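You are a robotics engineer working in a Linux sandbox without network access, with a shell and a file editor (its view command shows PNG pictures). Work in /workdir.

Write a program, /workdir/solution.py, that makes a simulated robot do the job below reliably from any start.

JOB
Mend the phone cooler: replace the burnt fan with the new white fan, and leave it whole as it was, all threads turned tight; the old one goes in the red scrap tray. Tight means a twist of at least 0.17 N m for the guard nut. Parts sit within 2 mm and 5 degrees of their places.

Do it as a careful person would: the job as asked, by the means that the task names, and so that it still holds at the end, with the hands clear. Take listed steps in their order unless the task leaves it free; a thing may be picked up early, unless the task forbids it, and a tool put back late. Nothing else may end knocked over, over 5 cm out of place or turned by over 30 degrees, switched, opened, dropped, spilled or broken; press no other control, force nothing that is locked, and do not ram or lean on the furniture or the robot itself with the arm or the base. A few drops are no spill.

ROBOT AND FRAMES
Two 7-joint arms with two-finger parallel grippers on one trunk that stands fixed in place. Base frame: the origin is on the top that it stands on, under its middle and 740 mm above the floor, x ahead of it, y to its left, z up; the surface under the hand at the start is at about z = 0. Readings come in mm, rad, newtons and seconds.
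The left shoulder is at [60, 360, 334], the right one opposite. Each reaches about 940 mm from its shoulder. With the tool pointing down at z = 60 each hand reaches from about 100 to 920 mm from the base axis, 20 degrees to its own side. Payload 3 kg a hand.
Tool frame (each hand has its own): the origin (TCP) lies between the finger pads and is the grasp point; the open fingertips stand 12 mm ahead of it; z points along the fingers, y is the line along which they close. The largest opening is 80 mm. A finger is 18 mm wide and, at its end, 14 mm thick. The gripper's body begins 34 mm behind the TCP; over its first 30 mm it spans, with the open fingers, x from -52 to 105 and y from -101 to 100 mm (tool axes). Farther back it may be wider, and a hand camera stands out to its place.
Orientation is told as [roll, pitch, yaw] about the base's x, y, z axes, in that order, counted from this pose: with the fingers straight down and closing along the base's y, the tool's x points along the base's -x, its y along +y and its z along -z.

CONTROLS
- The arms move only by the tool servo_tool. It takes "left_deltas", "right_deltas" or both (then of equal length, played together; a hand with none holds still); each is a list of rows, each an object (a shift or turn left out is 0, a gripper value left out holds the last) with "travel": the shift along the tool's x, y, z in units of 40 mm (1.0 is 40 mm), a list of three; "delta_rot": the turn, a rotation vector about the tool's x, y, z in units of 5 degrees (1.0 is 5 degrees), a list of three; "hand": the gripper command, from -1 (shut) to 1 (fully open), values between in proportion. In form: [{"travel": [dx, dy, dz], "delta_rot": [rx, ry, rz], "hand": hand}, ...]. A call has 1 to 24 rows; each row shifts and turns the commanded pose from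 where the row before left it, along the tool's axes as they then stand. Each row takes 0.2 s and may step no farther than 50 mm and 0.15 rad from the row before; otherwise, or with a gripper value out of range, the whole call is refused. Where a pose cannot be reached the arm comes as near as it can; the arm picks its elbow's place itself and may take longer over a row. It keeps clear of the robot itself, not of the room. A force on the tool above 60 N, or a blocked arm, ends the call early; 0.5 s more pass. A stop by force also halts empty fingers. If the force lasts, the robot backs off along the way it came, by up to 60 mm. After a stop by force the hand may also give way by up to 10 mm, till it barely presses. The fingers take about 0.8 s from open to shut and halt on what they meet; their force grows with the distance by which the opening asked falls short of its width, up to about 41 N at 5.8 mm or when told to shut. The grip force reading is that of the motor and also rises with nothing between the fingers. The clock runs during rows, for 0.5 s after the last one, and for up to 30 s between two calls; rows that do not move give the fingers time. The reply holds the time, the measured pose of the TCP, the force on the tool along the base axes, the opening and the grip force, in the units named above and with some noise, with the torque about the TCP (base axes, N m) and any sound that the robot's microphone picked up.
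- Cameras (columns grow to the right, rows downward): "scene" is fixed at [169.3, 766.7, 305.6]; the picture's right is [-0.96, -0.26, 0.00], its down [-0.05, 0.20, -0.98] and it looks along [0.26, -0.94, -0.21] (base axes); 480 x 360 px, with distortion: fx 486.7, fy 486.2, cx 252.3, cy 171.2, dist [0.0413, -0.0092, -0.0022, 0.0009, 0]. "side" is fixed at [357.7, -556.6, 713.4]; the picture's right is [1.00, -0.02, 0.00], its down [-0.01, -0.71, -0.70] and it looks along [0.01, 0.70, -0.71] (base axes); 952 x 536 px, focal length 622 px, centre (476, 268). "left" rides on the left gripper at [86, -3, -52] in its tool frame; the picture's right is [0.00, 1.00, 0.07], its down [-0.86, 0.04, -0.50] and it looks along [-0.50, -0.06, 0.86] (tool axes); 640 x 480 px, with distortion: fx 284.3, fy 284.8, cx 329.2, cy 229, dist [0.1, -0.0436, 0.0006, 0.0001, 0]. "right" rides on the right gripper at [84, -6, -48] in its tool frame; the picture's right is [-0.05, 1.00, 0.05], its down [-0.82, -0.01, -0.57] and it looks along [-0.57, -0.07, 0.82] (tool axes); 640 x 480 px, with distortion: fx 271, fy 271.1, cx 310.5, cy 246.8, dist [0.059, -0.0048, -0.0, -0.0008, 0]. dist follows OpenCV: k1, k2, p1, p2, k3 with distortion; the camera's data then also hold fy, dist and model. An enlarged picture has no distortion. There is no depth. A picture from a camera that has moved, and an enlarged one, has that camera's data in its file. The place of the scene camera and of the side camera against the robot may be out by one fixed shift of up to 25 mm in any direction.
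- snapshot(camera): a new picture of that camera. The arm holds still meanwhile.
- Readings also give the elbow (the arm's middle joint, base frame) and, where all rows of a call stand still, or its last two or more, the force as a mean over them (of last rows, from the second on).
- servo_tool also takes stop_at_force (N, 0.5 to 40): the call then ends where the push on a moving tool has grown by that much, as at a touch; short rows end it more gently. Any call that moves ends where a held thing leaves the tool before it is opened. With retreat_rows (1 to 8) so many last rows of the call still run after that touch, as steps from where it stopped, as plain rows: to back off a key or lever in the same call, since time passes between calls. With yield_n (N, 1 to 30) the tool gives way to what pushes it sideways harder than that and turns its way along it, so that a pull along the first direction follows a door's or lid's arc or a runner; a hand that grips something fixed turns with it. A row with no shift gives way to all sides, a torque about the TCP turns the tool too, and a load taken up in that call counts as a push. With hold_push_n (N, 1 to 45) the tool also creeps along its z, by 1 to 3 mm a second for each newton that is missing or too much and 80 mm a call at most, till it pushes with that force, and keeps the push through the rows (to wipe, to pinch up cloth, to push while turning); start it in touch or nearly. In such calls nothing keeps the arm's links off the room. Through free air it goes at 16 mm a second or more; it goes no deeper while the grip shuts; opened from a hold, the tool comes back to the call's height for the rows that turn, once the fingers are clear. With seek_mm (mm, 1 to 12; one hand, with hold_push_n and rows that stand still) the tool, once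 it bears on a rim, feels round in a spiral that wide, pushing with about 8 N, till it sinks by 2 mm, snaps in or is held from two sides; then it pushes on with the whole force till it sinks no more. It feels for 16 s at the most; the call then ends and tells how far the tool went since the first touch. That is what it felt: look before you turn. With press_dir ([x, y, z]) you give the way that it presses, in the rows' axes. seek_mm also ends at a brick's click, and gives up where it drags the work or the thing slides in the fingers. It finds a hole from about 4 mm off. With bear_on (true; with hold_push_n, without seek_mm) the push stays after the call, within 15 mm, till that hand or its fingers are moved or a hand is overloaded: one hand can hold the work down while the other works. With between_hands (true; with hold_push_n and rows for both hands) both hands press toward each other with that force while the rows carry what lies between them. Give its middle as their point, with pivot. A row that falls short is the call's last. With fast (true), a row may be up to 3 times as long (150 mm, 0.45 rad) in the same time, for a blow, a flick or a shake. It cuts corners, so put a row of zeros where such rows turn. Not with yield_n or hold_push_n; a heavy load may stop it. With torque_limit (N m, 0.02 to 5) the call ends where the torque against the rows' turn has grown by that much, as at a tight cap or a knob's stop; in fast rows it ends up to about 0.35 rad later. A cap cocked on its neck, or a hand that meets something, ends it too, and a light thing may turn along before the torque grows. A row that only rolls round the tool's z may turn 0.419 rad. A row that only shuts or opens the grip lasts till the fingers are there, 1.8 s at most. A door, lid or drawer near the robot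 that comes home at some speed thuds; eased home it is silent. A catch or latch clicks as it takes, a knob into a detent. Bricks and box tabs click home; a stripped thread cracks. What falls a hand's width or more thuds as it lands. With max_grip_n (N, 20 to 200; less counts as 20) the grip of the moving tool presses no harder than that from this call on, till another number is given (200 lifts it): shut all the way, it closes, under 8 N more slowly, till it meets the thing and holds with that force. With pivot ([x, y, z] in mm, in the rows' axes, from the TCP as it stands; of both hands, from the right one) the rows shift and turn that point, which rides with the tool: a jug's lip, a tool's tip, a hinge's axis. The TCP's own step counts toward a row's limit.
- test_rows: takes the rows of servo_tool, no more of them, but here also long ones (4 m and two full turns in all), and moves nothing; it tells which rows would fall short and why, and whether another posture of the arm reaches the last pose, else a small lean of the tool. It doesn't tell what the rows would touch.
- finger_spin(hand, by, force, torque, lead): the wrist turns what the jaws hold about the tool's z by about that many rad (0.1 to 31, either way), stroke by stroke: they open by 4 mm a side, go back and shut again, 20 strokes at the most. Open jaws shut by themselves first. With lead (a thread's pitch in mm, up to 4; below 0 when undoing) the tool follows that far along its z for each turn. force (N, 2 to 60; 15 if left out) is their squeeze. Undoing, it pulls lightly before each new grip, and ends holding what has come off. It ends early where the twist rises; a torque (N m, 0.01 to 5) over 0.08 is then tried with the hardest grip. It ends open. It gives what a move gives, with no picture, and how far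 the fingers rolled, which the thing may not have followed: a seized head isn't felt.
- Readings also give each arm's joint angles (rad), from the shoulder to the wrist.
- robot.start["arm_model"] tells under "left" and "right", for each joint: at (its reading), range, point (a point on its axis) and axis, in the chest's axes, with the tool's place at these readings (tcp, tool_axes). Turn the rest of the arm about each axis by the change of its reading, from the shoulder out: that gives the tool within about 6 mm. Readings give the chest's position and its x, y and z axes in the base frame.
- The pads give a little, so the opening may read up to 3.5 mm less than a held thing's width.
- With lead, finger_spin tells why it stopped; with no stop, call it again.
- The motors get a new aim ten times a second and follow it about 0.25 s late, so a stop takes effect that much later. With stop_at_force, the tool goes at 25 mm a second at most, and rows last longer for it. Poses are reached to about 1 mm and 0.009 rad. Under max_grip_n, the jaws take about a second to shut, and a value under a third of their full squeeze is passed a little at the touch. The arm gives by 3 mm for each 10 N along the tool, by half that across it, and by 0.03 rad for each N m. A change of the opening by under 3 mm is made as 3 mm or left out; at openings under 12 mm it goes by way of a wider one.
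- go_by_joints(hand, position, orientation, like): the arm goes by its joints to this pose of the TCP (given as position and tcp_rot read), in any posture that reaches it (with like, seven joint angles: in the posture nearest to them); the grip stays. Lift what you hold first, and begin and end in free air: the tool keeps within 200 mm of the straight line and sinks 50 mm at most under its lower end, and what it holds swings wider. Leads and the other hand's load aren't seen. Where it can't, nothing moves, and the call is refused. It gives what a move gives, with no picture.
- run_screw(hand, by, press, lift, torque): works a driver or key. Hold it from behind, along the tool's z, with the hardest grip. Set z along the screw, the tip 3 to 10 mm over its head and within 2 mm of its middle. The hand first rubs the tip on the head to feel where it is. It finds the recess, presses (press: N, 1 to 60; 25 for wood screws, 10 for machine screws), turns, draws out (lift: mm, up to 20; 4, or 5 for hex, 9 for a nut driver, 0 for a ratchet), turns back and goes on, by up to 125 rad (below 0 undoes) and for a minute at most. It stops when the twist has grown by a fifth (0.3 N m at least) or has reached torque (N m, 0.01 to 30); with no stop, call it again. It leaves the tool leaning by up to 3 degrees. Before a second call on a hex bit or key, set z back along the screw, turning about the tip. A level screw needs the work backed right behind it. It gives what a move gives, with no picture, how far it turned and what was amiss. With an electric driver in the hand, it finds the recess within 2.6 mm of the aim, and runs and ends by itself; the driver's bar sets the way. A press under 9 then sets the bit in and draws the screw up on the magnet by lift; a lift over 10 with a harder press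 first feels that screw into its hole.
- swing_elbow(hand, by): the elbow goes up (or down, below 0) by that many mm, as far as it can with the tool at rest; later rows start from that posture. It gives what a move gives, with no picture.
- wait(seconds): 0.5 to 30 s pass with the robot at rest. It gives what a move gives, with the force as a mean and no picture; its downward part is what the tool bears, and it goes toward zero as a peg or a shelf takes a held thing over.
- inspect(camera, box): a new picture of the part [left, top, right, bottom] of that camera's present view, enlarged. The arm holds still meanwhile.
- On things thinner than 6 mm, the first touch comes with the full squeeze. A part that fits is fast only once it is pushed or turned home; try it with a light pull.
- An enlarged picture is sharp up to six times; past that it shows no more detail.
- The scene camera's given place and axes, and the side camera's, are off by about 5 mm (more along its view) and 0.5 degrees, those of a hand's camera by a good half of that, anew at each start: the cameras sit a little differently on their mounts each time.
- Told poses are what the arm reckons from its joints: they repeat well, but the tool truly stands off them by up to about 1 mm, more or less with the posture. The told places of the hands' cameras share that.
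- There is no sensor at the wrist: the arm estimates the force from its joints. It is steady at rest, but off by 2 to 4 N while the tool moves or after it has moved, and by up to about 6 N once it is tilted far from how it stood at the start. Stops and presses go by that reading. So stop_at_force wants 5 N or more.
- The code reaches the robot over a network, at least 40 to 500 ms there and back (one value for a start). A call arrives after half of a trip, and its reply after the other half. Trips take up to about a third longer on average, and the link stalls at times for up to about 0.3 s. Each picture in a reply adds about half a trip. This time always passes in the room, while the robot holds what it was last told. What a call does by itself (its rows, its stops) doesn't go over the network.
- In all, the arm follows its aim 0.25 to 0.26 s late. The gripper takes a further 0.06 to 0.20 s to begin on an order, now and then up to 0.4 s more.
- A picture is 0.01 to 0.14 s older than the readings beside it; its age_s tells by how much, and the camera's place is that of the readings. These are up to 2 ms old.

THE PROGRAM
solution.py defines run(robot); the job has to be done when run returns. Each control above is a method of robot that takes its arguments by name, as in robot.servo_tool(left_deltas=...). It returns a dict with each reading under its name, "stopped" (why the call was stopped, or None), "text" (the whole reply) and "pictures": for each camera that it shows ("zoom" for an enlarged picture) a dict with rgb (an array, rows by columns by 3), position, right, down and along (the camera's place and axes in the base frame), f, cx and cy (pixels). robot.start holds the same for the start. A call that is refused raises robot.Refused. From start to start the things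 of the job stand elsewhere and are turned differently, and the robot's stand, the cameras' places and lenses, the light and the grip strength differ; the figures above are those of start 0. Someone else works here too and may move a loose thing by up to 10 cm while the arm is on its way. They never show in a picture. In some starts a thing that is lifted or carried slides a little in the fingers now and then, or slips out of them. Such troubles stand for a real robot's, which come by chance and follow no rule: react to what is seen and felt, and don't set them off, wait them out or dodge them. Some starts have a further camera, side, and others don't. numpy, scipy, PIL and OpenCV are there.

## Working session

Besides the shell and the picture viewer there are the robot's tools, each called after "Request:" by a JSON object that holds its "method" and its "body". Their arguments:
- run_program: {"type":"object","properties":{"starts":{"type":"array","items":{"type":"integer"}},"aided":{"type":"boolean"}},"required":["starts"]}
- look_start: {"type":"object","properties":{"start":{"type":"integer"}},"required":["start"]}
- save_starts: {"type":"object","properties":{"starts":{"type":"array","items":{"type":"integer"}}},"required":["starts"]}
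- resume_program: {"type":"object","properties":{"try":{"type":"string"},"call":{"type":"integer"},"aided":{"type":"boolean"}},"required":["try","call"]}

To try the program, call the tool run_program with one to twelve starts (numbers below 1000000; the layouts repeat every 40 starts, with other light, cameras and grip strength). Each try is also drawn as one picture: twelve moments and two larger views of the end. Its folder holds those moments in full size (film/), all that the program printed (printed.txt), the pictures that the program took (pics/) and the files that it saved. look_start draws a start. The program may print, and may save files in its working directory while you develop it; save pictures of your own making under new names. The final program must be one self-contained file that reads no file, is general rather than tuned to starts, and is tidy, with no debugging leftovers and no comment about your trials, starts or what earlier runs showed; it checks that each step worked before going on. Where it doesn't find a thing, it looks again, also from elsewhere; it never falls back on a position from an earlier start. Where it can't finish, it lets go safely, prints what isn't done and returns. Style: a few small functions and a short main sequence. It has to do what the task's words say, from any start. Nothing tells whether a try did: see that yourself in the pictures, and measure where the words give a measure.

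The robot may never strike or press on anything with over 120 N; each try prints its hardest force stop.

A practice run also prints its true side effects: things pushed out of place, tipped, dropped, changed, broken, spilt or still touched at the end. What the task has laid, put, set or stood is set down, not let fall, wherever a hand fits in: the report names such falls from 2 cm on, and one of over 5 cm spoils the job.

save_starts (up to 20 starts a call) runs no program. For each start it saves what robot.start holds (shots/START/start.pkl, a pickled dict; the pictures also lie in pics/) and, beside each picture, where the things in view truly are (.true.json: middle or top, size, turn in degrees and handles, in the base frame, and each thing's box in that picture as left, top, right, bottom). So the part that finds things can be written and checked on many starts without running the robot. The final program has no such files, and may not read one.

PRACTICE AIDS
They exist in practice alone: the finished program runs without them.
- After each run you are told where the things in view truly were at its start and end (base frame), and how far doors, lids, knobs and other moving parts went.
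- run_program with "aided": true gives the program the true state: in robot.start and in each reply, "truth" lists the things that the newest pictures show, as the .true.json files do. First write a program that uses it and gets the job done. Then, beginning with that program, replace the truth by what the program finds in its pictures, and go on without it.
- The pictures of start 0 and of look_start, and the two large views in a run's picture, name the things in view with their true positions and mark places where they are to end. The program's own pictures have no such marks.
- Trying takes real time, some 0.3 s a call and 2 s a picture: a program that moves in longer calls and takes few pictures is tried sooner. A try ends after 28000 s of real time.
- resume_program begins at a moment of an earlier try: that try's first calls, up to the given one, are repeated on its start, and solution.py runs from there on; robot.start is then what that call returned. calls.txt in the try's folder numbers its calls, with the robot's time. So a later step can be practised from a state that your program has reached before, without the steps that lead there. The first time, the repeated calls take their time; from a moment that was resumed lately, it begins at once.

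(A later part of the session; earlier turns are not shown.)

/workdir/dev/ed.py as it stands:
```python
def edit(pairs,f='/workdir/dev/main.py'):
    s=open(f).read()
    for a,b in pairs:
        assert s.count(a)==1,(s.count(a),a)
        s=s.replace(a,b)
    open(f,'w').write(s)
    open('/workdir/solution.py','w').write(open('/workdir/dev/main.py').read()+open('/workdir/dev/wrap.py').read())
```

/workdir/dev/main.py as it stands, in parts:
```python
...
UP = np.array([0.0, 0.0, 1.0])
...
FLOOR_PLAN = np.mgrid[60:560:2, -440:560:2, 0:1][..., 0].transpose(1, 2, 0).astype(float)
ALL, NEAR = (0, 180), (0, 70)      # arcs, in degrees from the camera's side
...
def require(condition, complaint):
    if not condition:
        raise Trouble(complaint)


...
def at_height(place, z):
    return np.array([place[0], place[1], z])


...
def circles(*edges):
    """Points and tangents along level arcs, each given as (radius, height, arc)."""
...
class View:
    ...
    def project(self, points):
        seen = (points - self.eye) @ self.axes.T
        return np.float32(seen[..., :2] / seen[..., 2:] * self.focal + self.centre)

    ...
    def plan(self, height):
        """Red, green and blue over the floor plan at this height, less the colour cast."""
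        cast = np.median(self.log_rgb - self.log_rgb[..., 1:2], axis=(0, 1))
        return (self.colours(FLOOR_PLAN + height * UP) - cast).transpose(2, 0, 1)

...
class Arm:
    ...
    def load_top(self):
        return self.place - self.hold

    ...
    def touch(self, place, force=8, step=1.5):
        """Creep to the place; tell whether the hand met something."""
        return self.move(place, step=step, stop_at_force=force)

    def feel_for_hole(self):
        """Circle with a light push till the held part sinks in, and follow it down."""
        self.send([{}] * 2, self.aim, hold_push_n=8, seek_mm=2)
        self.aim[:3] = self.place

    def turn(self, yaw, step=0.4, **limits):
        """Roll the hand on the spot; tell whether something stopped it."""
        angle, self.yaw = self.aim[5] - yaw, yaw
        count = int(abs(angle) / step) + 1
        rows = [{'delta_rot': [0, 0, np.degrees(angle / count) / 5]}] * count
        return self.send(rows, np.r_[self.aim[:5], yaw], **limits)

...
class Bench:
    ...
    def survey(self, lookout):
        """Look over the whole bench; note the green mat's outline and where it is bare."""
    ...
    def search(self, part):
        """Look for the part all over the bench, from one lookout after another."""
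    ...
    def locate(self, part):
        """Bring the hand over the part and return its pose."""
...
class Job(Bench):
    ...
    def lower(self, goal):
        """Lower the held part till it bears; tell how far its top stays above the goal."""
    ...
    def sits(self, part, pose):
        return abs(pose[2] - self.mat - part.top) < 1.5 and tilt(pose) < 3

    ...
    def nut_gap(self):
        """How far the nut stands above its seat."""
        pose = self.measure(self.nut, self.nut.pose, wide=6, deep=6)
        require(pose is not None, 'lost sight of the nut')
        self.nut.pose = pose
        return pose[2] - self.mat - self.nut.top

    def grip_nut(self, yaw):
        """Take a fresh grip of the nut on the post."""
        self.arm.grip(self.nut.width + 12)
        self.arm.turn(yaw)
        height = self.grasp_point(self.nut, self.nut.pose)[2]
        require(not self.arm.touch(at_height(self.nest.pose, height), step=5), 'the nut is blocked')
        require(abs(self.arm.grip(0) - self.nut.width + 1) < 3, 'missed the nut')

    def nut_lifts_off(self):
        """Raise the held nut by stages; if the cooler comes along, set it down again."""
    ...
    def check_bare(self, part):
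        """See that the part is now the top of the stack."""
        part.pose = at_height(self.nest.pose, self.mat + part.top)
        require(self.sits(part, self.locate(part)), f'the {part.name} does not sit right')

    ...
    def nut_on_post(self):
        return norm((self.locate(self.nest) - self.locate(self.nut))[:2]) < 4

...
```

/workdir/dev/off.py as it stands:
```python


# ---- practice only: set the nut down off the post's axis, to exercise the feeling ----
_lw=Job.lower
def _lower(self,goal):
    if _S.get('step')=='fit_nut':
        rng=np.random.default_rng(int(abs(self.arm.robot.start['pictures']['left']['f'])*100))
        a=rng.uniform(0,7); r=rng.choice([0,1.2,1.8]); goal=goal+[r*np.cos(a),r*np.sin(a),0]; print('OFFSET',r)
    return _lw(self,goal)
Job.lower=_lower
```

```bash
cd /workdir && ./lg 048_start226 "STEP remove_cover" 9 170; ./lg 048_start226 "STEP fit_cover" 42 170; grep -A200 "STEP tighten" runs/048_start226/log.txt | grep "TWIST\|\] nut" | tail -26 | cut -c1-130
```

```text
STEP remove_cover t 242.8
 [41] cover [300.1 82.3 45.8] [ 0.1 -0.1 0. ] sc 0.58 rel [ 0.5 0.6 -49.1] err [ 0.1 0.3 -0.2] tt0
 [42] cover [300.2 82.3 45.8] [ 0. -0. 0.] sc 0.57 rel [ 0.6 0.6 -49.1] err [ 0.2 0.3 -0.2] tt0
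 t255.4 [300.5 82. 41.8] yaw -0 off [ 0.3 -0.2 0.3] op 55.8 
 [43] cover [234.1 -93.4 88.9] [0.1 0. 0. ] sc 0.50 rel [-0.5 0.2 3.7] err [ 0.1 -0.4 -0.1] tt0
 t270.5 [235.4 -95. 36.1] yaw -0 off [ 0.9 -0.8 30.3] op 55.8 F8 row 4 FORCE 
 [44] cover [234.3 -93.9 39.9] [ 0.1 -0.1 0. ] sc 0.57 rel [ -0.2 -0.1 -53.8] err [ 0.3 0.1 -0.1] tt0
 [45] burnt fan [300.2 81.9 34.7] [ 0.1 -0.3 0. ] sc 0.46 rel [ 0.1 -1. -59.3] err [ 0.2 -0.1 -0.3] tt0
 -> True mat 9.5 u 0.975 shift [-0.1 1.9 1.2] {'sinkh': ([300, 82, 23.0], -94, 0), 'shroudf': ([234, -94, 21.0], -94, 0), 'guardf': ([234, -94, 36.0], -94, 0), 'footc': (
STEP fit_cover t 378.0
 [60] cover [234.1 -93.8 39.9] [ 0.1 -0.1 0. ] sc 0.60 rel [ 0.1 0.1 -53.8] err [ 0.1 0.2 -0.1] tt0
 [61] nest [299.6 82.2 14.5] [ 0. 0. 84.4] sc 0.70 rel [ -0.1 -0. -79.7] 
 [62] cover [234.1 -93.7 40. ] [ 0. -0.1 0. ] sc 0.60 rel [ 0.2 -0. -54.3] err [ 0.1 0.3 -0. ] tt0
 t396.4 [233.7 -93.8 35.8] yaw -0 off [-0.3 -0.1 0.1] op 55.8 
 [63] white fan [300.4 81.7 34.6] [ 0.2 -0.3 0. ] sc 0.40 rel [-39.7 -0.8 -50.9] err [ 0.4 -0.3 -0.4] tt0
 [64] cover [300.6 82.9 85.9] [-0.5 -0.1 0. ] sc 0.43 rel [ 0.1 -0.1 -0.1] err [-0.4 -0.1 -0.1] tt1
 t414.0 [300.4 82.4 42.9] yaw -0 off [0.5 0.3 4. ] op 55.4 F8 row 24 FORCE 
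 [65] cover [299.8 82.5 42.8] [ 0.2 -0.1 0. ] sc 0.50 rel [ -0.3 -0.3 -51.4] err [-0.2 -0.5 -0.2] tt0
 t424.1 [300.3 82.1 55. ] yaw -0 off [ 0.5 -0.4 11.9] op 42.6 F22 row 13 FORCE 
 [66] cover [300.3 82.4 42.8] [ 0.1 -0.3 0. ] sc 0.48 rel [ 1.2 -0.2 -51.2] err [ 0.3 -0.6 -0.2] tt0
 TROUBLE the cover does not sit right
 [67] cover [300.2 82.4 42.8] [ 0.1 -0.2 0. ] sc 0.50 rel [ 1.1 -0.2 -51.1] err [ 0.2 -0.6 -0.2] tt0
 [68] cover [300.3 82.4 42.8] [ 0. -0.3 0. ] sc 0.50 rel [ 1.2 -0.2 -51.1] err [ 0.3 -0.6 -0.2] tt0
 [69] cover [300.2 82.4 42.9] [ 0.1 -0.1 0. ] sc 0.49 rel [ 1.1 -0.2 -51. ] err [ 0.2 -0.6 -0.1] tt0
 t442.7 [300. 82.4 39.6] yaw -0 off [-0.2 -0. 0.8] op 55.4 
 [70] cover [202.4 61.8 90.3] [ 0.2 -0.1 0. ] sc 0.40 rel [ 0.1 -0.2 3.2] err [ 0.4 -0.2 0.3] tt0
 t457.9 [201.9 62.1 22.1] yaw -0 off [-0. -0.1 15.8] op 55.4 F8 row 11 FORCE 
 [71] nest [299.7 81.8 14.3] [ 0. 0. 84.3] sc 0.71 rel [ 0. -0.6 -80.5] 
 [73] shroud [235.6 -94.7 32.7] [ 0.3 -0.3 0. ] sc 0.58 rel [ -64.1 -154.3 -297. ] err [0.6 1.3 0.7] tt0
 [74] shroud [234.9 -96.1 32.4] [ 0.4 -0. 0. ] sc 0.58 rel [ -1. -0.2 -61.9] err [-0.1 -0.1 0.4] tt0
 t487.5 [235.6 -96.3 31.5] yaw -0 off [ 0.6 -0.2 0.4] op 55.8 
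 [75] white fan [300.5 82.2 34.5] [ 0.5 -0.2 0. ] sc 0.41 rel [-40.7 0.7 -46.8] err [ 0.5 0.2 -0.5] tt0
 [76] shroud [300.2 82. 82.1] [ 0.1 -0.1 0. ] sc 0.43 rel [-1.1 -0.2 0.7] err [ 0.2 -0. 0.1] tt0
 t504.8 [301.8 82.5 37.3] yaw 0 off [0.5 0.3 3.1] op 55.8 F8 row 24 FORCE 
 [77] shroud [301.1 82.6 37.8] [ 0.1 -0. 0. ] sc 0.56 rel [ -1.1 0. -56.3] err [ 0.1 -0.4 -0.2] tt0
 t515.0 [301.9 82.2 50.3] yaw 0 off [ 0.8 -0.4 12.2] op 42.6 F22 row 11 FORCE 
 [78] shroud [301.2 82.8 38.1] [0.1 0.1 0. ] sc 0.56 rel [ -0. 0.3 -56.5] err [ 0.2 -0.2 0.1] tt0
 [79] nest [299.9 81.9 14.2] [ 0. 0. 84.4] sc 0.57 rel [ 0.2 0.7 -80.3] 
 [80] cover [202.4 61.7 17.3] [ 0.3 -0.1 0. ] sc 0.55 rel [ 0.5 -0.4 -76.5] err [ 0.4 -0.3 0.3] tt0
 t530.0 [201.4 62.2 22.2] yaw -0 off [-1. 0.5 9.2] op 70.6 F8 row 6 FORCE 
 t531.7 [201.4 62.2 22.2] yaw 0 off [-0.8 0.4 -0. ] op 55.4 
 t534.8 [201.7 61.8 94. ] yaw -0 off [-0.4 -0.1 -0.4] op 0.0 row 10 the held thing left the tool 
 TROUBLE the arm was stopped: stopped in row 10 (left hand): the held thing left the tool; the commanded pose is now the measured one
 t535.7 [201.7 61.6 93.9] yaw -0 off [-0.3 -0.3 -0.1] op 0.0 
 [81] cover [202.7 61.6 17.5] [ 0.2 -0.2 0. ] sc 0.54 rel [ 0.9 -0.1 -77.2] err [-0.3 -0.4 0.5] tt0
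 [82] cover [202.7 61.6 17.4] [ 0.3 -0.3 0. ] sc 0.55 rel [ 0.9 -0.1 -77.3] err [-0.3 -0.4 0.4] tt0
 [83] nest [299.9 82. 14.2] [ 0. 0. 84.4] sc 0.58 rel [ -0.1 0.2 -80.8] 
 [84] shroud [301.4 82.6 38. ] [0. 0.1 0. ] sc 0.55 rel [ 0.1 -0.2 -56.7] err [ 0.4 -0.4 -0. ] tt0
 t555.0 [301.1 82.8 36.5] yaw -0 off [-0.3 0.2 -0.1] op 55.8 
 [85] white fan [300.7 82.4 34.5] [ 0.3 -0. 0. ] sc 0.40 rel [-39.8 -0.3 -45.3] err [-0.3 -0.6 -0.5] tt0
 [86] shroud [299.6 82.7 81.4] [-0. -0. 0.] sc 0.43 rel [-0.1 -0.1 1.3] err [ 0.6 -0.3 -0.6] tt0
    TWIST 0.01 yaw -166 true -116.0
  [118] nut [299.9  81.8  57.8] [ 0.4 -0.3  0. ] sc 0.53 rel [-0.7 -0.5 -3.8] err [-0.1 -0.2 -0.2] tt0
    TWIST 0.00 yaw -160 true 84.0
  [119] nut [300.   82.   57.5] [ 0.3 -0.2  0. ] sc 0.53 rel [-0.6 -0.2 -3.5] err [ 0.   0.  -0.5] tt0
    TWIST 0.06 yaw -155 true -68.0
  [120] nut [299.5  81.9  57.5] [ 0.3 -0.1  0. ] sc 0.54 rel [-0.8 -0.4 -3.6] err [-0.5 -0.1  0.5] tt0
    TWIST 0.18 yaw -85 true -117.0
  [121] nut [299.7  81.8  57.2] [ 0.3 -0.2  0. ] sc 0.51 rel [-0.2 -0.4 -2.9] err [-0.3 -0.2  0.2] tt0
    TWIST 0.13 yaw -30 true -119.0
  [122] nut [299.9  81.8  57.1] [ 0.1 -0.1  0. ] sc 0.53 rel [-0.6  0.  -2.4] err [-0.1 -0.2  0.1] tt0
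    TWIST 0.13 yaw -29 true -120.0
  [123] nut [300.1  81.8  57. ] [ 0.2 -0.3  0. ] sc 0.56 rel [-0.5 -0.1 -3.3] err [ 0.1 -0.2  0. ] tt0
    TWIST 0.15 yaw -62 true -121.0
  [124] nut [300.   81.9  57.1] [ 0.2 -0.2  0. ] sc 0.53 rel [-0.3 -0.  -2.7] err [ 0.  -0.1  0.1] tt0
    TWIST 0.10 yaw -155 true -122.0
  [125] nut [300.1  81.9  57.2] [ 0.2 -0.3  0. ] sc 0.55 rel [-0.4 -0.3 -2.9] err [ 0.1 -0.1  0.2] tt0
    TWIST 0.11 yaw -127 true -123.0
  [126] nut [299.6  81.8  57.3] [ 0.4 -0.1  0. ] sc 0.53 rel [-0.3 -0.2 -2.8] err [-0.4 -0.2  0.3] tt0
    TWIST 0.22 yaw -172 true -124.0
  [127] nut [299.8  81.9  57.2] [ 0.4 -0.1  0. ] sc 0.52 rel [-0.3 -0.1 -2.7] err [-0.2 -0.1  0.2] tt0
    TWIST 0.00 yaw -166 true -126.0
  [128] nut [299.5  81.8  57.2] [ 0.2 -0.1  0. ] sc 0.53 rel [-1.2 -0.5 -3.5] err [-0.5 -0.2  0.2] tt0
    TWIST 0.07 yaw -160 true -127.0
  [129] nut [299.6  81.9  57.1] [ 0.2 -0.1  0. ] sc 0.55 rel [-0.6 -0.1 -3.4] err [-0.4 -0.1  0.1] tt0
    TWIST 0.28 yaw -155 true -128.0
  [130] nut [299.7  81.8  57.3] [ 0.2 -0.2  0. ] sc 0.56 rel [-0.7 -1.1 -3.8] err [-0.3 -0.2  0.3] tt0
```

```bash
cd /workdir && for s in 220 221 222 224 225 226 227 228 229; do echo -n "$s: "; grep TWIST runs/048_start$s/log.txt | tail -14 | awk '{printf "%s@%s>%s ", $2,-$4,$6}'; echo; done; grep -A300 "STEP tighten" runs/048_start226/log.txt | tail -60 | grep -v "\] nut" | cut -c1-210 | head -30; grep -A12 "STEP undo_nut" runs/048_start226/log.txt | cut -c1-150
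```

```text
220: 0.00@178>-91.0 0.00@172>97.0 0.00@166>-69.0 0.00@160>131.0 0.01@155>-24.0 0.00@178>159.0 0.01@172>-13.0 0.04@166>-179.0 0.01@160>21.0 0.13@155>-133.0 0.13@178>49.0 0.57@159>-109.0 0.45@18>-118.0 
221: 0.04@155>-161.0 -0.01@178>21.0 0.02@172>-151.0 0.01@166>43.0 0.00@160>-118.0 0.02@155>88.0 -0.08@178>-90.0 -0.01@172>99.0 0.03@166>-67.0 -0.01@160>133.0 0.14@155>-21.0 0.36@52>-69.0 0.57@26>-95.0 0.61@14>-109.0 
222: -0.01@178>-77.0 0.01@172>111.0 0.01@166>-55.0 0.05@160>144.0 0.00@155>-11.0 0.02@178>172.0 0.05@172>0.0 0.01@166>-166.0 0.00@160>34.0 -0.01@155>-121.0 -0.01@178>63.0 0.38@85>-20.0 0.47@17>-30.0 0.44@14>-29.0 
224: -0.07@172>-98.0 -0.01@166>96.0 0.00@160>-64.0 0.00@155>141.0 0.01@178>-36.0 0.01@172>152.0 0.01@166>-14.0 -0.01@160>-174.0 0.07@155>31.0 0.11@178>-147.0 0.01@172>42.0 0.45@165>-120.0 0.41@16>-124.0 0.63@15>-135.0 
225: 0.00@155>50.0 0.05@178>-128.0 0.03@172>60.0 0.00@166>-105.0 0.01@160>94.0 0.00@155>-59.0 0.11@178>124.0 -0.02@172>-48.0 0.00@166>146.0 0.02@160>-13.0 0.36@133>-144.0 0.46@22>-155.0 0.31@17>-162.0 0.59@14>-175.0 
226: -0.01@172>50.0 0.01@166>-116.0 0.00@160>84.0 0.06@155>-68.0 0.18@85>-117.0 0.13@30>-119.0 0.13@29>-120.0 0.15@62>-121.0 0.10@155>-122.0 0.11@127>-123.0 0.22@172>-124.0 0.00@166>-126.0 0.07@160>-127.0 0.28@155>-128.0 
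227: 0.08@160>-90.0 0.28@38>-110.0 0.41@17>-118.0 0.42@26>-125.0 0.50@33>-131.0 0.28@16>-131.0 0.27@13>-132.0 0.29@14>-133.0 0.27@14>-133.0 0.31@14>-134.0 0.21@15>-134.0 0.39@13>-135.0 0.40@14>-135.0 0.48@14>-136.0 
228: -0.02@155>109.0 0.24@143>-34.0 0.39@66>-75.0 0.25@16>-77.0 0.29@17>-78.0 0.31@17>-79.0 0.24@19>-79.0 0.26@18>-80.0 0.26@18>-80.0 0.21@20>-81.0 0.24@21>-81.0 0.32@19>-82.0 0.25@20>-82.0 0.19@53>-83.0 
229: 0.04@160>-152.0 -0.12@155>54.0 -0.01@178>-123.0 0.09@172>65.0 0.04@166>-101.0 0.01@160>99.0 -0.07@155>-56.0 -0.07@178>127.0 -0.01@172>-44.0 0.00@166>149.0 0.26@160>-10.0 0.34@47>-57.0 0.53@14>-67.0 0.73@14>-79.0 
    t815.7 [300.3  82.2  63. ] yaw 0 off [ 0.  -0.  -0.3] F[0.8, -2.8, 0.2] Tz 0.11 op 22.1   
    TWIST 0.01 yaw -155 true 39.0
    t828.8 [300.2  82.3  63.2] yaw 0 off [-0.1  0.1  0.4] F[0.5, -0.2, 0.7] Tz 0.09 op 22.1   
    TWIST 0.01 yaw -178 true -139.0
    t842.5 [300.2  82.2  62.6] yaw 0 off [-0.1 -0.   0.4] F[0.5, 0.2, 0.4] Tz 0.13 op 22.1   
    TWIST -0.01 yaw -172 true 50.0
    t856.1 [300.1  82.5  61.9] yaw 0 off [-0.1  0.2  0.1] F[0.5, -1.0, -0.7] Tz 0.13 op 22.1   
    TWIST 0.01 yaw -166 true -116.0
    t869.8 [300.6  82.4  61.6] yaw 0 off [0.3 0.2 0.5] F[1.6, -0.5, -0.9] Tz 0.15 op 22.4   
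    TWIST 0.00 yaw -160 true 84.0
    t883.1 [300.6  82.2  60.9] yaw 1 off [ 0.3 -0.   0.2] F[1.0, -1.0, 0.8] Tz 0.15 op 22.4   
    TWIST 0.06 yaw -155 true -68.0
    t896.0 [300.3  82.3  61. ] yaw 0 off [0.  0.1 0.2] F[1.0, -0.6, -0.2] Tz 0.08 op 22.1   
    t899.3 [299.9  82.3  60.6] yaw -73 off [-0.4  0.1 -0.2] F[1.1, 0.3, -0.5] Tz 0.01 op 22.1 {'torque_limit': 0.42} row 9 the torque grew by the amount asked 
    TWIST 0.18 yaw -85 true -117.0
    t908.1 [299.9  82.2  60. ] yaw -0 off [-0.3 -0.  -0.4] F[1.2, 0.0, 0.4] Tz 0.13 op 22.4   
    t909.4 [300.2  81.9  60. ] yaw -18 off [ 0.  -0.3 -0.3] F[0.5, -0.8, 0.1] Tz 0.2 op 22.4 {'torque_limit': 0.42} row 4 the torque grew by the amount asked 
    TWIST 0.13 yaw -30 true -119.0
    t918.1 [300.6  81.9  60.5] yaw -0 off [ 0.3 -0.3  0.1] F[2.7, -0.8, 0.1] Tz 0.03 op 22.4   
    t919.3 [300.6  81.8  60.5] yaw -17 off [ 0.2 -0.3  0.1] F[0.8, -0.5, 0.4] Tz 0.03 op 22.1 {'torque_limit': 0.42} row 4 the torque grew by the amount asked 
    TWIST 0.13 yaw -29 true -120.0
    t927.8 [300.6  81.9  60.3] yaw 0 off [ 0.3 -0.3  0. ] F[0.6, 0.0, 0.6] Tz 0.12 op 22.4   
    t930.2 [300.3  81.7  60.2] yaw -50 off [-0.1 -0.4 -0.1] F[1.5, 0.0, -0.4] Tz 0.09 op 22.4 {'torque_limit': 0.42} row 7 the torque grew by the amount asked 
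    TWIST 0.15 yaw -62 true -121.0
    t938.8 [300.4  81.9  60.6] yaw 0 off [ 0.1 -0.2  0.2] F[1.4, -0.2, -0.8] Tz 0.15 op 22.4   
    TWIST 0.10 yaw -155 true -122.0
    t953.3 [300.5  82.1  60.1] yaw 0 off [ 0.2 -0.1 -0.2] F[0.6, -1.3, 0.9] Tz 0.09 op 22.4   
    t957.8 [300.4  82.3  60.1] yaw -116 off [ 0.1  0.1 -0.2] F[1.2, 1.5, 0.4] Tz 0.17 op 22.4 {'torque_limit': 0.42} row 13 the torque grew by the amount asked 
    TWIST 0.11 yaw -127 true -123.0
    t967.0 [299.9  81.9  60.1] yaw -0 off [-0.3 -0.3 -0.3] F[0.6, -1.0, 0.5] Tz 0.2 op 22.4   
STEP undo_nut t 67.4
  [15] nut [299.5  82.   57.6] [ 0.2 -0.4  0. ] sc 0.62 rel [ -0.1   0.  -36.9] err [-0.5  0.   0.6] tt0
  [16] nest [299.8  82.2  14.3] [ 0.   0.  84.3] sc 0.52 rel [  0.2   0.2 -80.2] 
  [17] cover [299.7  82.   45.6] [ 0.2 -0.1  0. ] sc 0.58 rel [  0.1   0.  -48.9] err [-0.3  0.  -0.4] tt0
  [18] foot [299.7  82.   45.6] [ 0.2 -0.1 87.5] sc 0.13 rel [  0.1   0.  -48.9] 
  [19] nut [299.5  82.   57.5] [ 0.5 -0.5  0. ] sc 0.62 rel [ -0.1   0.  -37. ] err [-0.5  0.   0.5] tt0
    t82.2 [300.5  82.1  61. ] yaw -180 off [ 0.6 -0.   0.2] F[0.3, -1.4, 0.9] Tz 0.0 op 22.4   
  [20] nut [299.7  81.9  58.1] [0.4 0.3 0. ] sc 0.54 rel [-0.1  0.1 -3.5] err [-0.3 -0.1  0.1] tt0
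    t91.5 [300.   82.1  61.1] yaw -180 off [ 0.2 -0.1 -0.2] F[0.2, 0.0, -0.1] Tz 0.1 op 22.4   
  [21] nut [299.3  82.4  58.5] [ 0.4 -0.2  0. ] sc 0.55 rel [-0.9  0.2 -3.1] err [-0.7  0.4  0.5] tt0
    t100.6 [300.3  82.3  61.2] yaw -180 off [ 0.4  0.1 -0.5] F[-0.1, -1.9, 0.4] Tz 0.1 op 22.4   
  [22] nut [299.6  82.2  59.1] [0.2 0.1 0. ] sc 0.55 rel [-0.1 -0.1 -2.3] err [-0.4  0.2  0.1] tt0
    t109.7 [299.8  82.3  62.2] yaw -180 off [ 0.   0.1 -0.1] F[-0.1, -0.1, -0.7] Tz 0.02 op 22.4   
```

```bash
cd /workdir && for s in 220 221 222 224 225 226 227 228 229; do echo "$s: "; sed -n '/STEP fit_nut/,/STEP tighten/p' runs/048_start$s/log.txt | grep -B1 -A2 seek_mm | sed "s/{'hold_push_n': 8, 'seek_mm': 2}//; s/ F\[[^]]*\] Tz [^ ]*//; s/the left tool went since the first touch//; s/  */ /g" | grep -v "\] nest" | cut -c1-190; done; grep "\] nest" runs/048_start227/log.txt | cut -c1-50 | awk '{printf "%s %s %s | ", $1,$3,$4}'; grep STEP -A1 runs/048_start227/log.txt | cut -c1-30 | tr '\n' ' '
```

```text
220: 
 t444.3 [323.9 -36.6 63. ] yaw 0 off [ 0.2 -0.3 17.3] op 22.3 {'stop_at_force': 8} row 6 FORCE 
 t461.3 [323.3 -37.3 63.1] yaw -0 off [-0.5 -0.9 0.1] op 22.3 [': [-0.9, -0.4, 0.1]']
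 t464.2 [320.4 -35.6 86.9] yaw 0 off [-2.9 1.7 -4.2] op 35.4 
221: 
 t419.8 [345.6 -21.3 73.2] yaw 0 off [ 0.3 -0.1 19.9] op 23.7 {'stop_at_force': 8} row 7 FORCE 
 t436.7 [345.5 -21.2 73.2] yaw 1 off [0.2 0. 0. ] op 23.7 [': [-0.1, 0.1, 0.1]']
 t439.5 [343.9 -19.3 93.3] yaw -0 off [-1.6 1.9 -3.1] op 36.6 
222: 
 t500.5 [357.1 3.3 59.3] yaw -0 off [ 0.8 -0.1 16.5] op 22.0 {'stop_at_force': 8} row 7 FORCE 
 t517.6 [357. 3.7 59.1] yaw -0 off [ 0.5 0.3 -0.2] op 22.0 [': [-0.1, 0.5, -0.1]']
 t520.3 [356.3 5.3 84.4] yaw 0 off [-0.7 1.6 -3.4] op 35.0 
224: 
 t423.5 [336.4 86.2 63.8] yaw 0 off [ 0.2 -0.9 20.2] op 22.1 {'stop_at_force': 8} row 5 FORCE 
 t432.3 [333.6 88.7 62.6] yaw 0 off [-2.7 1.8 -1.2] op 22.1 row 2 it sank and bears again, or is held from two sides [': [-3.0, 2.5, -1.2]']
 [70] nut [335.9 88.8 57.1] [-0.2 -0.1 0. ] sc 0.67 rel [ 2.3 0. -30.2] err [-0.1 -0.2 0.1] tt0
225: 
 t410.3 [322.7 4.8 69.6] yaw 0 off [ 0.4 0.5 20.3] op 23.8 {'stop_at_force': 8} row 7 FORCE 
 t427.3 [321. 4.3 69.3] yaw -2 off [-1.3 -0.1 -0.3] op 23.8 [': [-1.6, -0.3, -0.1]']
 t429.9 [320. 4.5 89.9] yaw 1 off [-1. 0.2 -2.4] op 37.8 
226: 
 t660.2 [301.1 81.6 68.3] yaw -0 off [-0.1 -0.6 18.4] op 22.1 {'stop_at_force': 8} row 5 FORCE 
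 t677.3 [301. 81.1 67.5] yaw 1 off [-0.3 -1. -0.8] op 22.1 [': [0.0, -0.5, -0.8]']
 [103] nut [300.3 81.2 64.1] [ 0.4 -0.2 0. ] sc 0.63 rel [ -0.3 1.1 -29.8] err [ 0.3 -0.8 0.1] tt0
227: 
 t435.9 [323.4 -13. 67.8] yaw 0 off [ 0.8 -0.1 19.5] op 21.8 {'stop_at_force': 8} row 6 FORCE 
 t453.1 [322.3 -12.9 66.1] yaw -1 off [-0.5 -0. -1.7] op 21.8 [': [-1.0, 0.6, 0.1]']
 t455.7 [320.6 -10.9 87.8] yaw 0 off [-1.7 2. -4.1] op 35.8 
228: 
 t525.2 [357.1 -65.3 62.6] yaw 0 off [ 0.7 -0.4 18.4] op 21.4 {'stop_at_force': 8} row 5 FORCE 
 t542.6 [356.2 -66. 62.4] yaw 0 off [-0.3 -1. -0.2] op 21.4 [': [-0.9, -0.6, -0.2]']
 t545.6 [354.1 -64.7 87.1] yaw 0 off [-2.1 1.3 -3.4] op 35.5 
229: 
 t419.9 [335.3 89.7 74.7] yaw -0 off [ 0.3 -1.1 20.9] op 23.8 {'stop_at_force': 8} row 5 FORCE 
 t436.9 [333.5 92.5 72.2] yaw 1 off [-1.6 1.9 -2.5] op 23.4 [': [-2.2, 3.0, -2.2]']
 t439.8 [332.6 93.1 94.3] yaw -0 off [-0.9 0.6 -2.6] op 36.7 
[10] [327.1 -15.5 | [11] [326.1 -15.9 | [12] [326. -15.8 | [16] [326. -15.7 | [53] [326.2 -16. | [62] [323.2 -14. | [69] [323.5 -14. | [71] [323.3 -13.9 | [75] [323.5 -14. | STEP make_room t 0.0   -> True mat 10.0 u 1.0 shift STEP calibrate t 6.7   [2] cover [328.6 -24.8  37.9 -- STEP feel_height t 37.3   [8] nut [325.8 -15.9  59.9]  -- STEP nest_cooler t 59.2   [12] nest [326.  -15.8  11.9 -- STEP undo_nut t 63.7   [15] nut [325.5 -15.7  54.9] -- STEP remove_cover t 217.3   [42] cover [325.3 -15.8  43. -- STEP scrap_fan t 248.8   [48] burnt fan [326.  -16.3  -- STEP fit_fan t 286.9   [52] heat sink [325.  -16.7  -- STEP fit_cover t 359.8   [61] cover [229.5 -96.5  37. -- STEP fit_nut t 408.4   [69] nest [323.5 -14.   11.5 -- STEP tighten_nut t 460.0   [77] cover [322.5 -13.5  43. -- STEP return_cooler t 759.4   [106] cover [323.4 -14.   42 -- STEP withdraw t 762.9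   -> True mat 6.9 u 0.971 shif 
```

```bash
cd /workdir && cat > dev/nutgap.py <<'EOF'
import glob,re,numpy as np
num=r'[-\d.]+'; res=[]
for r in sorted(glob.glob('runs/03[6-7]*')+glob.glob('runs/04[03458]*')+glob.glob('runs/05*')):
    try: L=open(r+'/log.txt').read().split('\n')
    except: continue
    st='';mat=u=None; held=None; touch=seen=None; last=None; off=None
    for i,l in enumerate(L):
        if l.startswith('STEP'): st=l.split()[1]
        m=re.search(r'\] nut \[([^\]]*)\] \[([^\]]*)\] sc (\S+) rel \[([^\]]*)\]',l)
        if m: p=np.array(m.group(1).split(),float); rel=np.array(m.group(4).split(),float)
        if st=='undo_nut':
            if m: last=p[2]
            if '] cover' in l and last: off=last
        if st!='fit_nut': continue
        if m:
            if touch is not None and seen is None: seen=p[2]
            held=rel
        m=re.search(r't[\d.]+ \[([^\]]*)\].*op (2\d\.\d).*FORCE',l)
        if m and held is not None and touch is None: touch=float(m.group(1).split()[2])+held[2]
    if touch and seen: res.append((round(touch-off,1),round(seen-off,1),r[5:]))
print(' '.join(f'{a}/{b}' for a,b,c in sorted(res)))
EOF
python dev/nutgap.py; ./lg 048_start227 "STEP fit_fan" 16 160
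```

```text
-0.7/-0.7 -0.7/0.0 -0.6/-1.0 -0.6/-0.7 -0.6/-0.6 -0.5/-0.5 -0.5/-0.5 -0.5/0.0 -0.4/-0.8 -0.4/-0.8 -0.4/-0.6 -0.4/-0.4 -0.4/-0.3 -0.3/-0.1 -0.3/-0.1 -0.3/0.2 -0.2/-0.3 -0.2/-0.2 -0.2/-0.2 -0.2/0.0 -0.1/-0.4 -0.1/-0.2 -0.1/-0.2 -0.1/-0.1 -0.1/0.0 -0.1/0.0 -0.1/0.1 -0.1/0.2 -0.1/0.3 0.0/-0.5 0.0/-0.3 0.0/-0.2 0.0/-0.1 0.0/0.0 0.0/0.0 -0.0/0.1 0.0/0.1 0.0/0.2 0.1/-0.2 0.1/-0.2 0.1/-0.1 0.1/0.1 0.2/-0.1 0.2/0.4 0.3/0.2 0.3/0.3 0.3/0.3 0.3/0.3 0.4/0.2 0.4/0.3 0.4/0.7 0.5/0.3 0.5/0.4 1.2/-0.3 1.6/-0.1 1.9/0.2 2.2/-0.6 2.7/0.0 2.7/7.6 2.8/0.2
STEP fit_fan t 286.9
 [52] heat sink [325. -16.7 23.4] [0. 0. 0.] sc 0.29 rel [ -1. -1. -69.1] err [ 0. 0.3 -0.6] tt0
 [53] nest [326.2 -16. 11.7] [ 0. 0. 85.8] sc 0.76 rel [ 0.2 -0.3 -80.8] 
 [55] white fan [ 305.7 -193.7 14.8] [-0.1 -0.4 0. ] sc 0.56 rel [ 5.5 -253.8 -315.2] err [ 0.7 0.3 -1.2] tt0
 [56] white fan [ 304.9 -193.7 15.6] [-0. -0.4 0. ] sc 0.60 rel [ -1.3 0.2 -76.5] err [-0.1 0.3 -0.4] tt0
 t314.1 [ 304.2 -193.6 21.1] yaw 0 off [-0.6 0.1 -0.6] op 44.0 
 [57] heat sink [325.2 -16.4 23.4] [0. 0. 0.] sc 0.52 rel [-40.1 0. -47.1] err [ 0.2 0.6 -0.6] tt0
 [58] white fan [326.3 -16.1 64.9] [ 0. -0.2 0. ] sc 0.46 rel [ 0.5 -0.4 -5.6] err [ 0.3 -0.1 -0.1] tt0
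 t326.9 [325.8 -15.3 56.1] yaw 0 off [ 0.6 0.5 27.1] op 44.0 F8 row 9 FORCE 
 t345.5 [323. -13. 37.7] yaw -1 off [ -2.2 2.7 -18.4] op 44.0 {'hold_push_n': 8, 'seek_mm': 2} ['the left tool went since the first touch: [-2.5, 3, -0.1]']
 t349.1 [323.5 -10.7 88.7] yaw 0 off [ 0.5 2.3 -3.2] op 58.0 
 [59] white fan [323.4 -12.8 32. ] [-0. -0.2 0. ] sc 0.39 rel [ -0.5 0.6 -60. ] err [ 0.4 0.2 -1. ] tt0
 t358.0 [323.7 -14.1 44.8] yaw 0 off [ 0.3 -1.3 12.5] op 31.9 F22 row 14 FORCE 
 [60] white fan [323.5 -13.4 32.1] [-0.1 -0.4 0. ] sc 0.39 rel [ 0.1 0.4 -59.3] err [ 0.5 -0.4 -0.9] tt0
 -> True mat 6.9 u 0.971 shift [ 1.9 6.7 -5.1] {'shroudf': ([229, -96, 18.0], -93, 0), 'guardf': ([229, -96, 34.0], -93, 0), 'footc': ([323, -14, 29.0], -93, 0)
STEP fit_cover t 359.8
```

```bash
cd /workdir && cat > dev/e16.py <<'EOF'
from ed import edit
edit([("""    def plan(self, height):
        \"\"\"Red, green and blue over the floor plan at this height, less the colour cast.\"\"\"
        cast = np.median(self.log_rgb - self.log_rgb[..., 1:2], axis=(0, 1))
        return (self.colours(FLOOR_PLAN + height * UP) - cast).transpose(2, 0, 1)

""",""),
("""    def colours(self, points):
        return cv2.remap(self.log_rgb, self.project(points), None, cv2.INTER_LINEAR)
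""","""    def colours(self, points):
        \"\"\"Red, green and blue at a grid of points, less the picture's colour cast.\"\"\"
        colours = cv2.remap(self.log_rgb, self.project(points), None, cv2.INTER_LINEAR)
        return (colours - self.cast).transpose(2, 0, 1)
"""),
("""        self.fields = {}
""","""        self.cast = np.median((self.log_rgb - self.log_rgb[..., 1:2])[::4, ::4], axis=(0, 1))
        self.fields = {}
"""),
("""        colours = self.colours(places[:, None] + np.array(circles((radius, 0, ALL)))[:, :3])
        return (colours[..., 0] - colours[..., 2] > 0.2).mean(1)
""","""        r, _, b = self.colours(places[:, None] + np.array(circles((radius, 0, ALL)))[:, :3])
        return (r - b > 0.25).mean(1)
"""),
("""        colours = self.colours(ring - np.linspace(0.5, 1, 5)[:, None, None] * cover.height * UP)
        return abs((colours[..., 1] - colours[..., 0]) @ np.exp(30j * angles)).max() / 48
""","""        r, g, _ = self.colours(ring - np.linspace(0.5, 1, 5)[:, None, None] * cover.height * UP)
        return abs((g - r) @ np.exp(30j * angles)).max() / 48
"""),
("view.plan(self.mat)","view.colours(FLOOR_PLAN + self.mat * UP)"),
("self.survey(lookout).plan(self.mat + 20)","self.survey(lookout).colours(FLOOR_PLAN + (self.mat + 20) * UP)"),
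("""        self.aim[:3] = self.place

""","""        self.aim[:3] = self.place
        self.touch(self.place - 8 * UP)

"""),
("""        self.home = None        # the foot's pose at the start, over the mat
""","""        self.home = None        # the foot's pose at the start, over the mat
        self.thread = 8         # how far the nut rises from its seat till it is free
"""),
("""        for _ in range(30):
            self.grip_nut(-np.pi)
            self.arm.turn(0)
            if self.nut_gap() > 5 and self.nut_lifts_off():
""","""        for stroke in range(30):
            self.grip_nut(-np.pi)
            self.arm.turn(0)
            gap = self.nut_gap()
            if (gap > 5 or stroke > 10) and self.nut_lifts_off():
                self.thread = gap
"""),
("""    def mount(self, part, below):
        \"\"\"Thread the part over the post, down onto the part below it.\"\"\"
        if below.pose is None:
            self.check_bare(below)
        self.locate(self.nest)
""","""    def on_post(self, part):
        return norm((self.locate(self.nest) - self.locate(part))[:2]) < 4

    def mount(self, part, below, gap=4):
        \"\"\"Thread the part over the post, down to within the gap of the part below it.\"\"\"
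        if below.pose is None:
            self.check_bare(below)
"""),
("""        if self.lower(at_height(post, self.mat + part.top)) > 4:
            self.arm.feel_for_hole()
            require(part is self.nut or self.arm.load_top[2] < self.mat + self.nut.top,
""","""        if self.lower(at_height(post, self.mat + part.top)) > gap:
            self.arm.feel_for_hole()
            require(self.arm.load_top[2] < self.mat + max(part.top + gap, self.nut.top),
"""),
("""        self.mount(part, below)
        top = self.locate""","""        if not (self.on_post(part) and self.sits(part, part.pose)):
            self.mount(part, below)
        top = self.locate"""),
("""    def nut_on_post(self):
        return norm((self.locate(self.nest) - self.locate(self.nut))[:2]) < 4

""",""),
("""        if not self.nut_on_post():
            self.mount(self.nut, self.cover)
            require(self.nut_on_post(), 'the nut is not on the post')
""","""        if not self.on_post(self.nut):
            self.mount(self.nut, self.cover, gap=self.thread + 1.2)
            require(self.on_post(self.nut), 'the nut is not on the post')
"""),
("""        require(norm(self.locate(self.burnt)[:2] - floor[:2]) < 35, 'the fan is not in the tray')
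""","""        require(norm(self.locate(self.burnt)[:2] - floor[:2]) < 35, 'the fan is not in the tray')
"""),
])
EOF
cd dev && python e16.py && cat main.py wrap.py off.py > ../solution.py && awk 'length>100' main.py; python -m pyflakes main.py 2>&1 | head -3
```

```text
python3.13: No module named pyflakes
```

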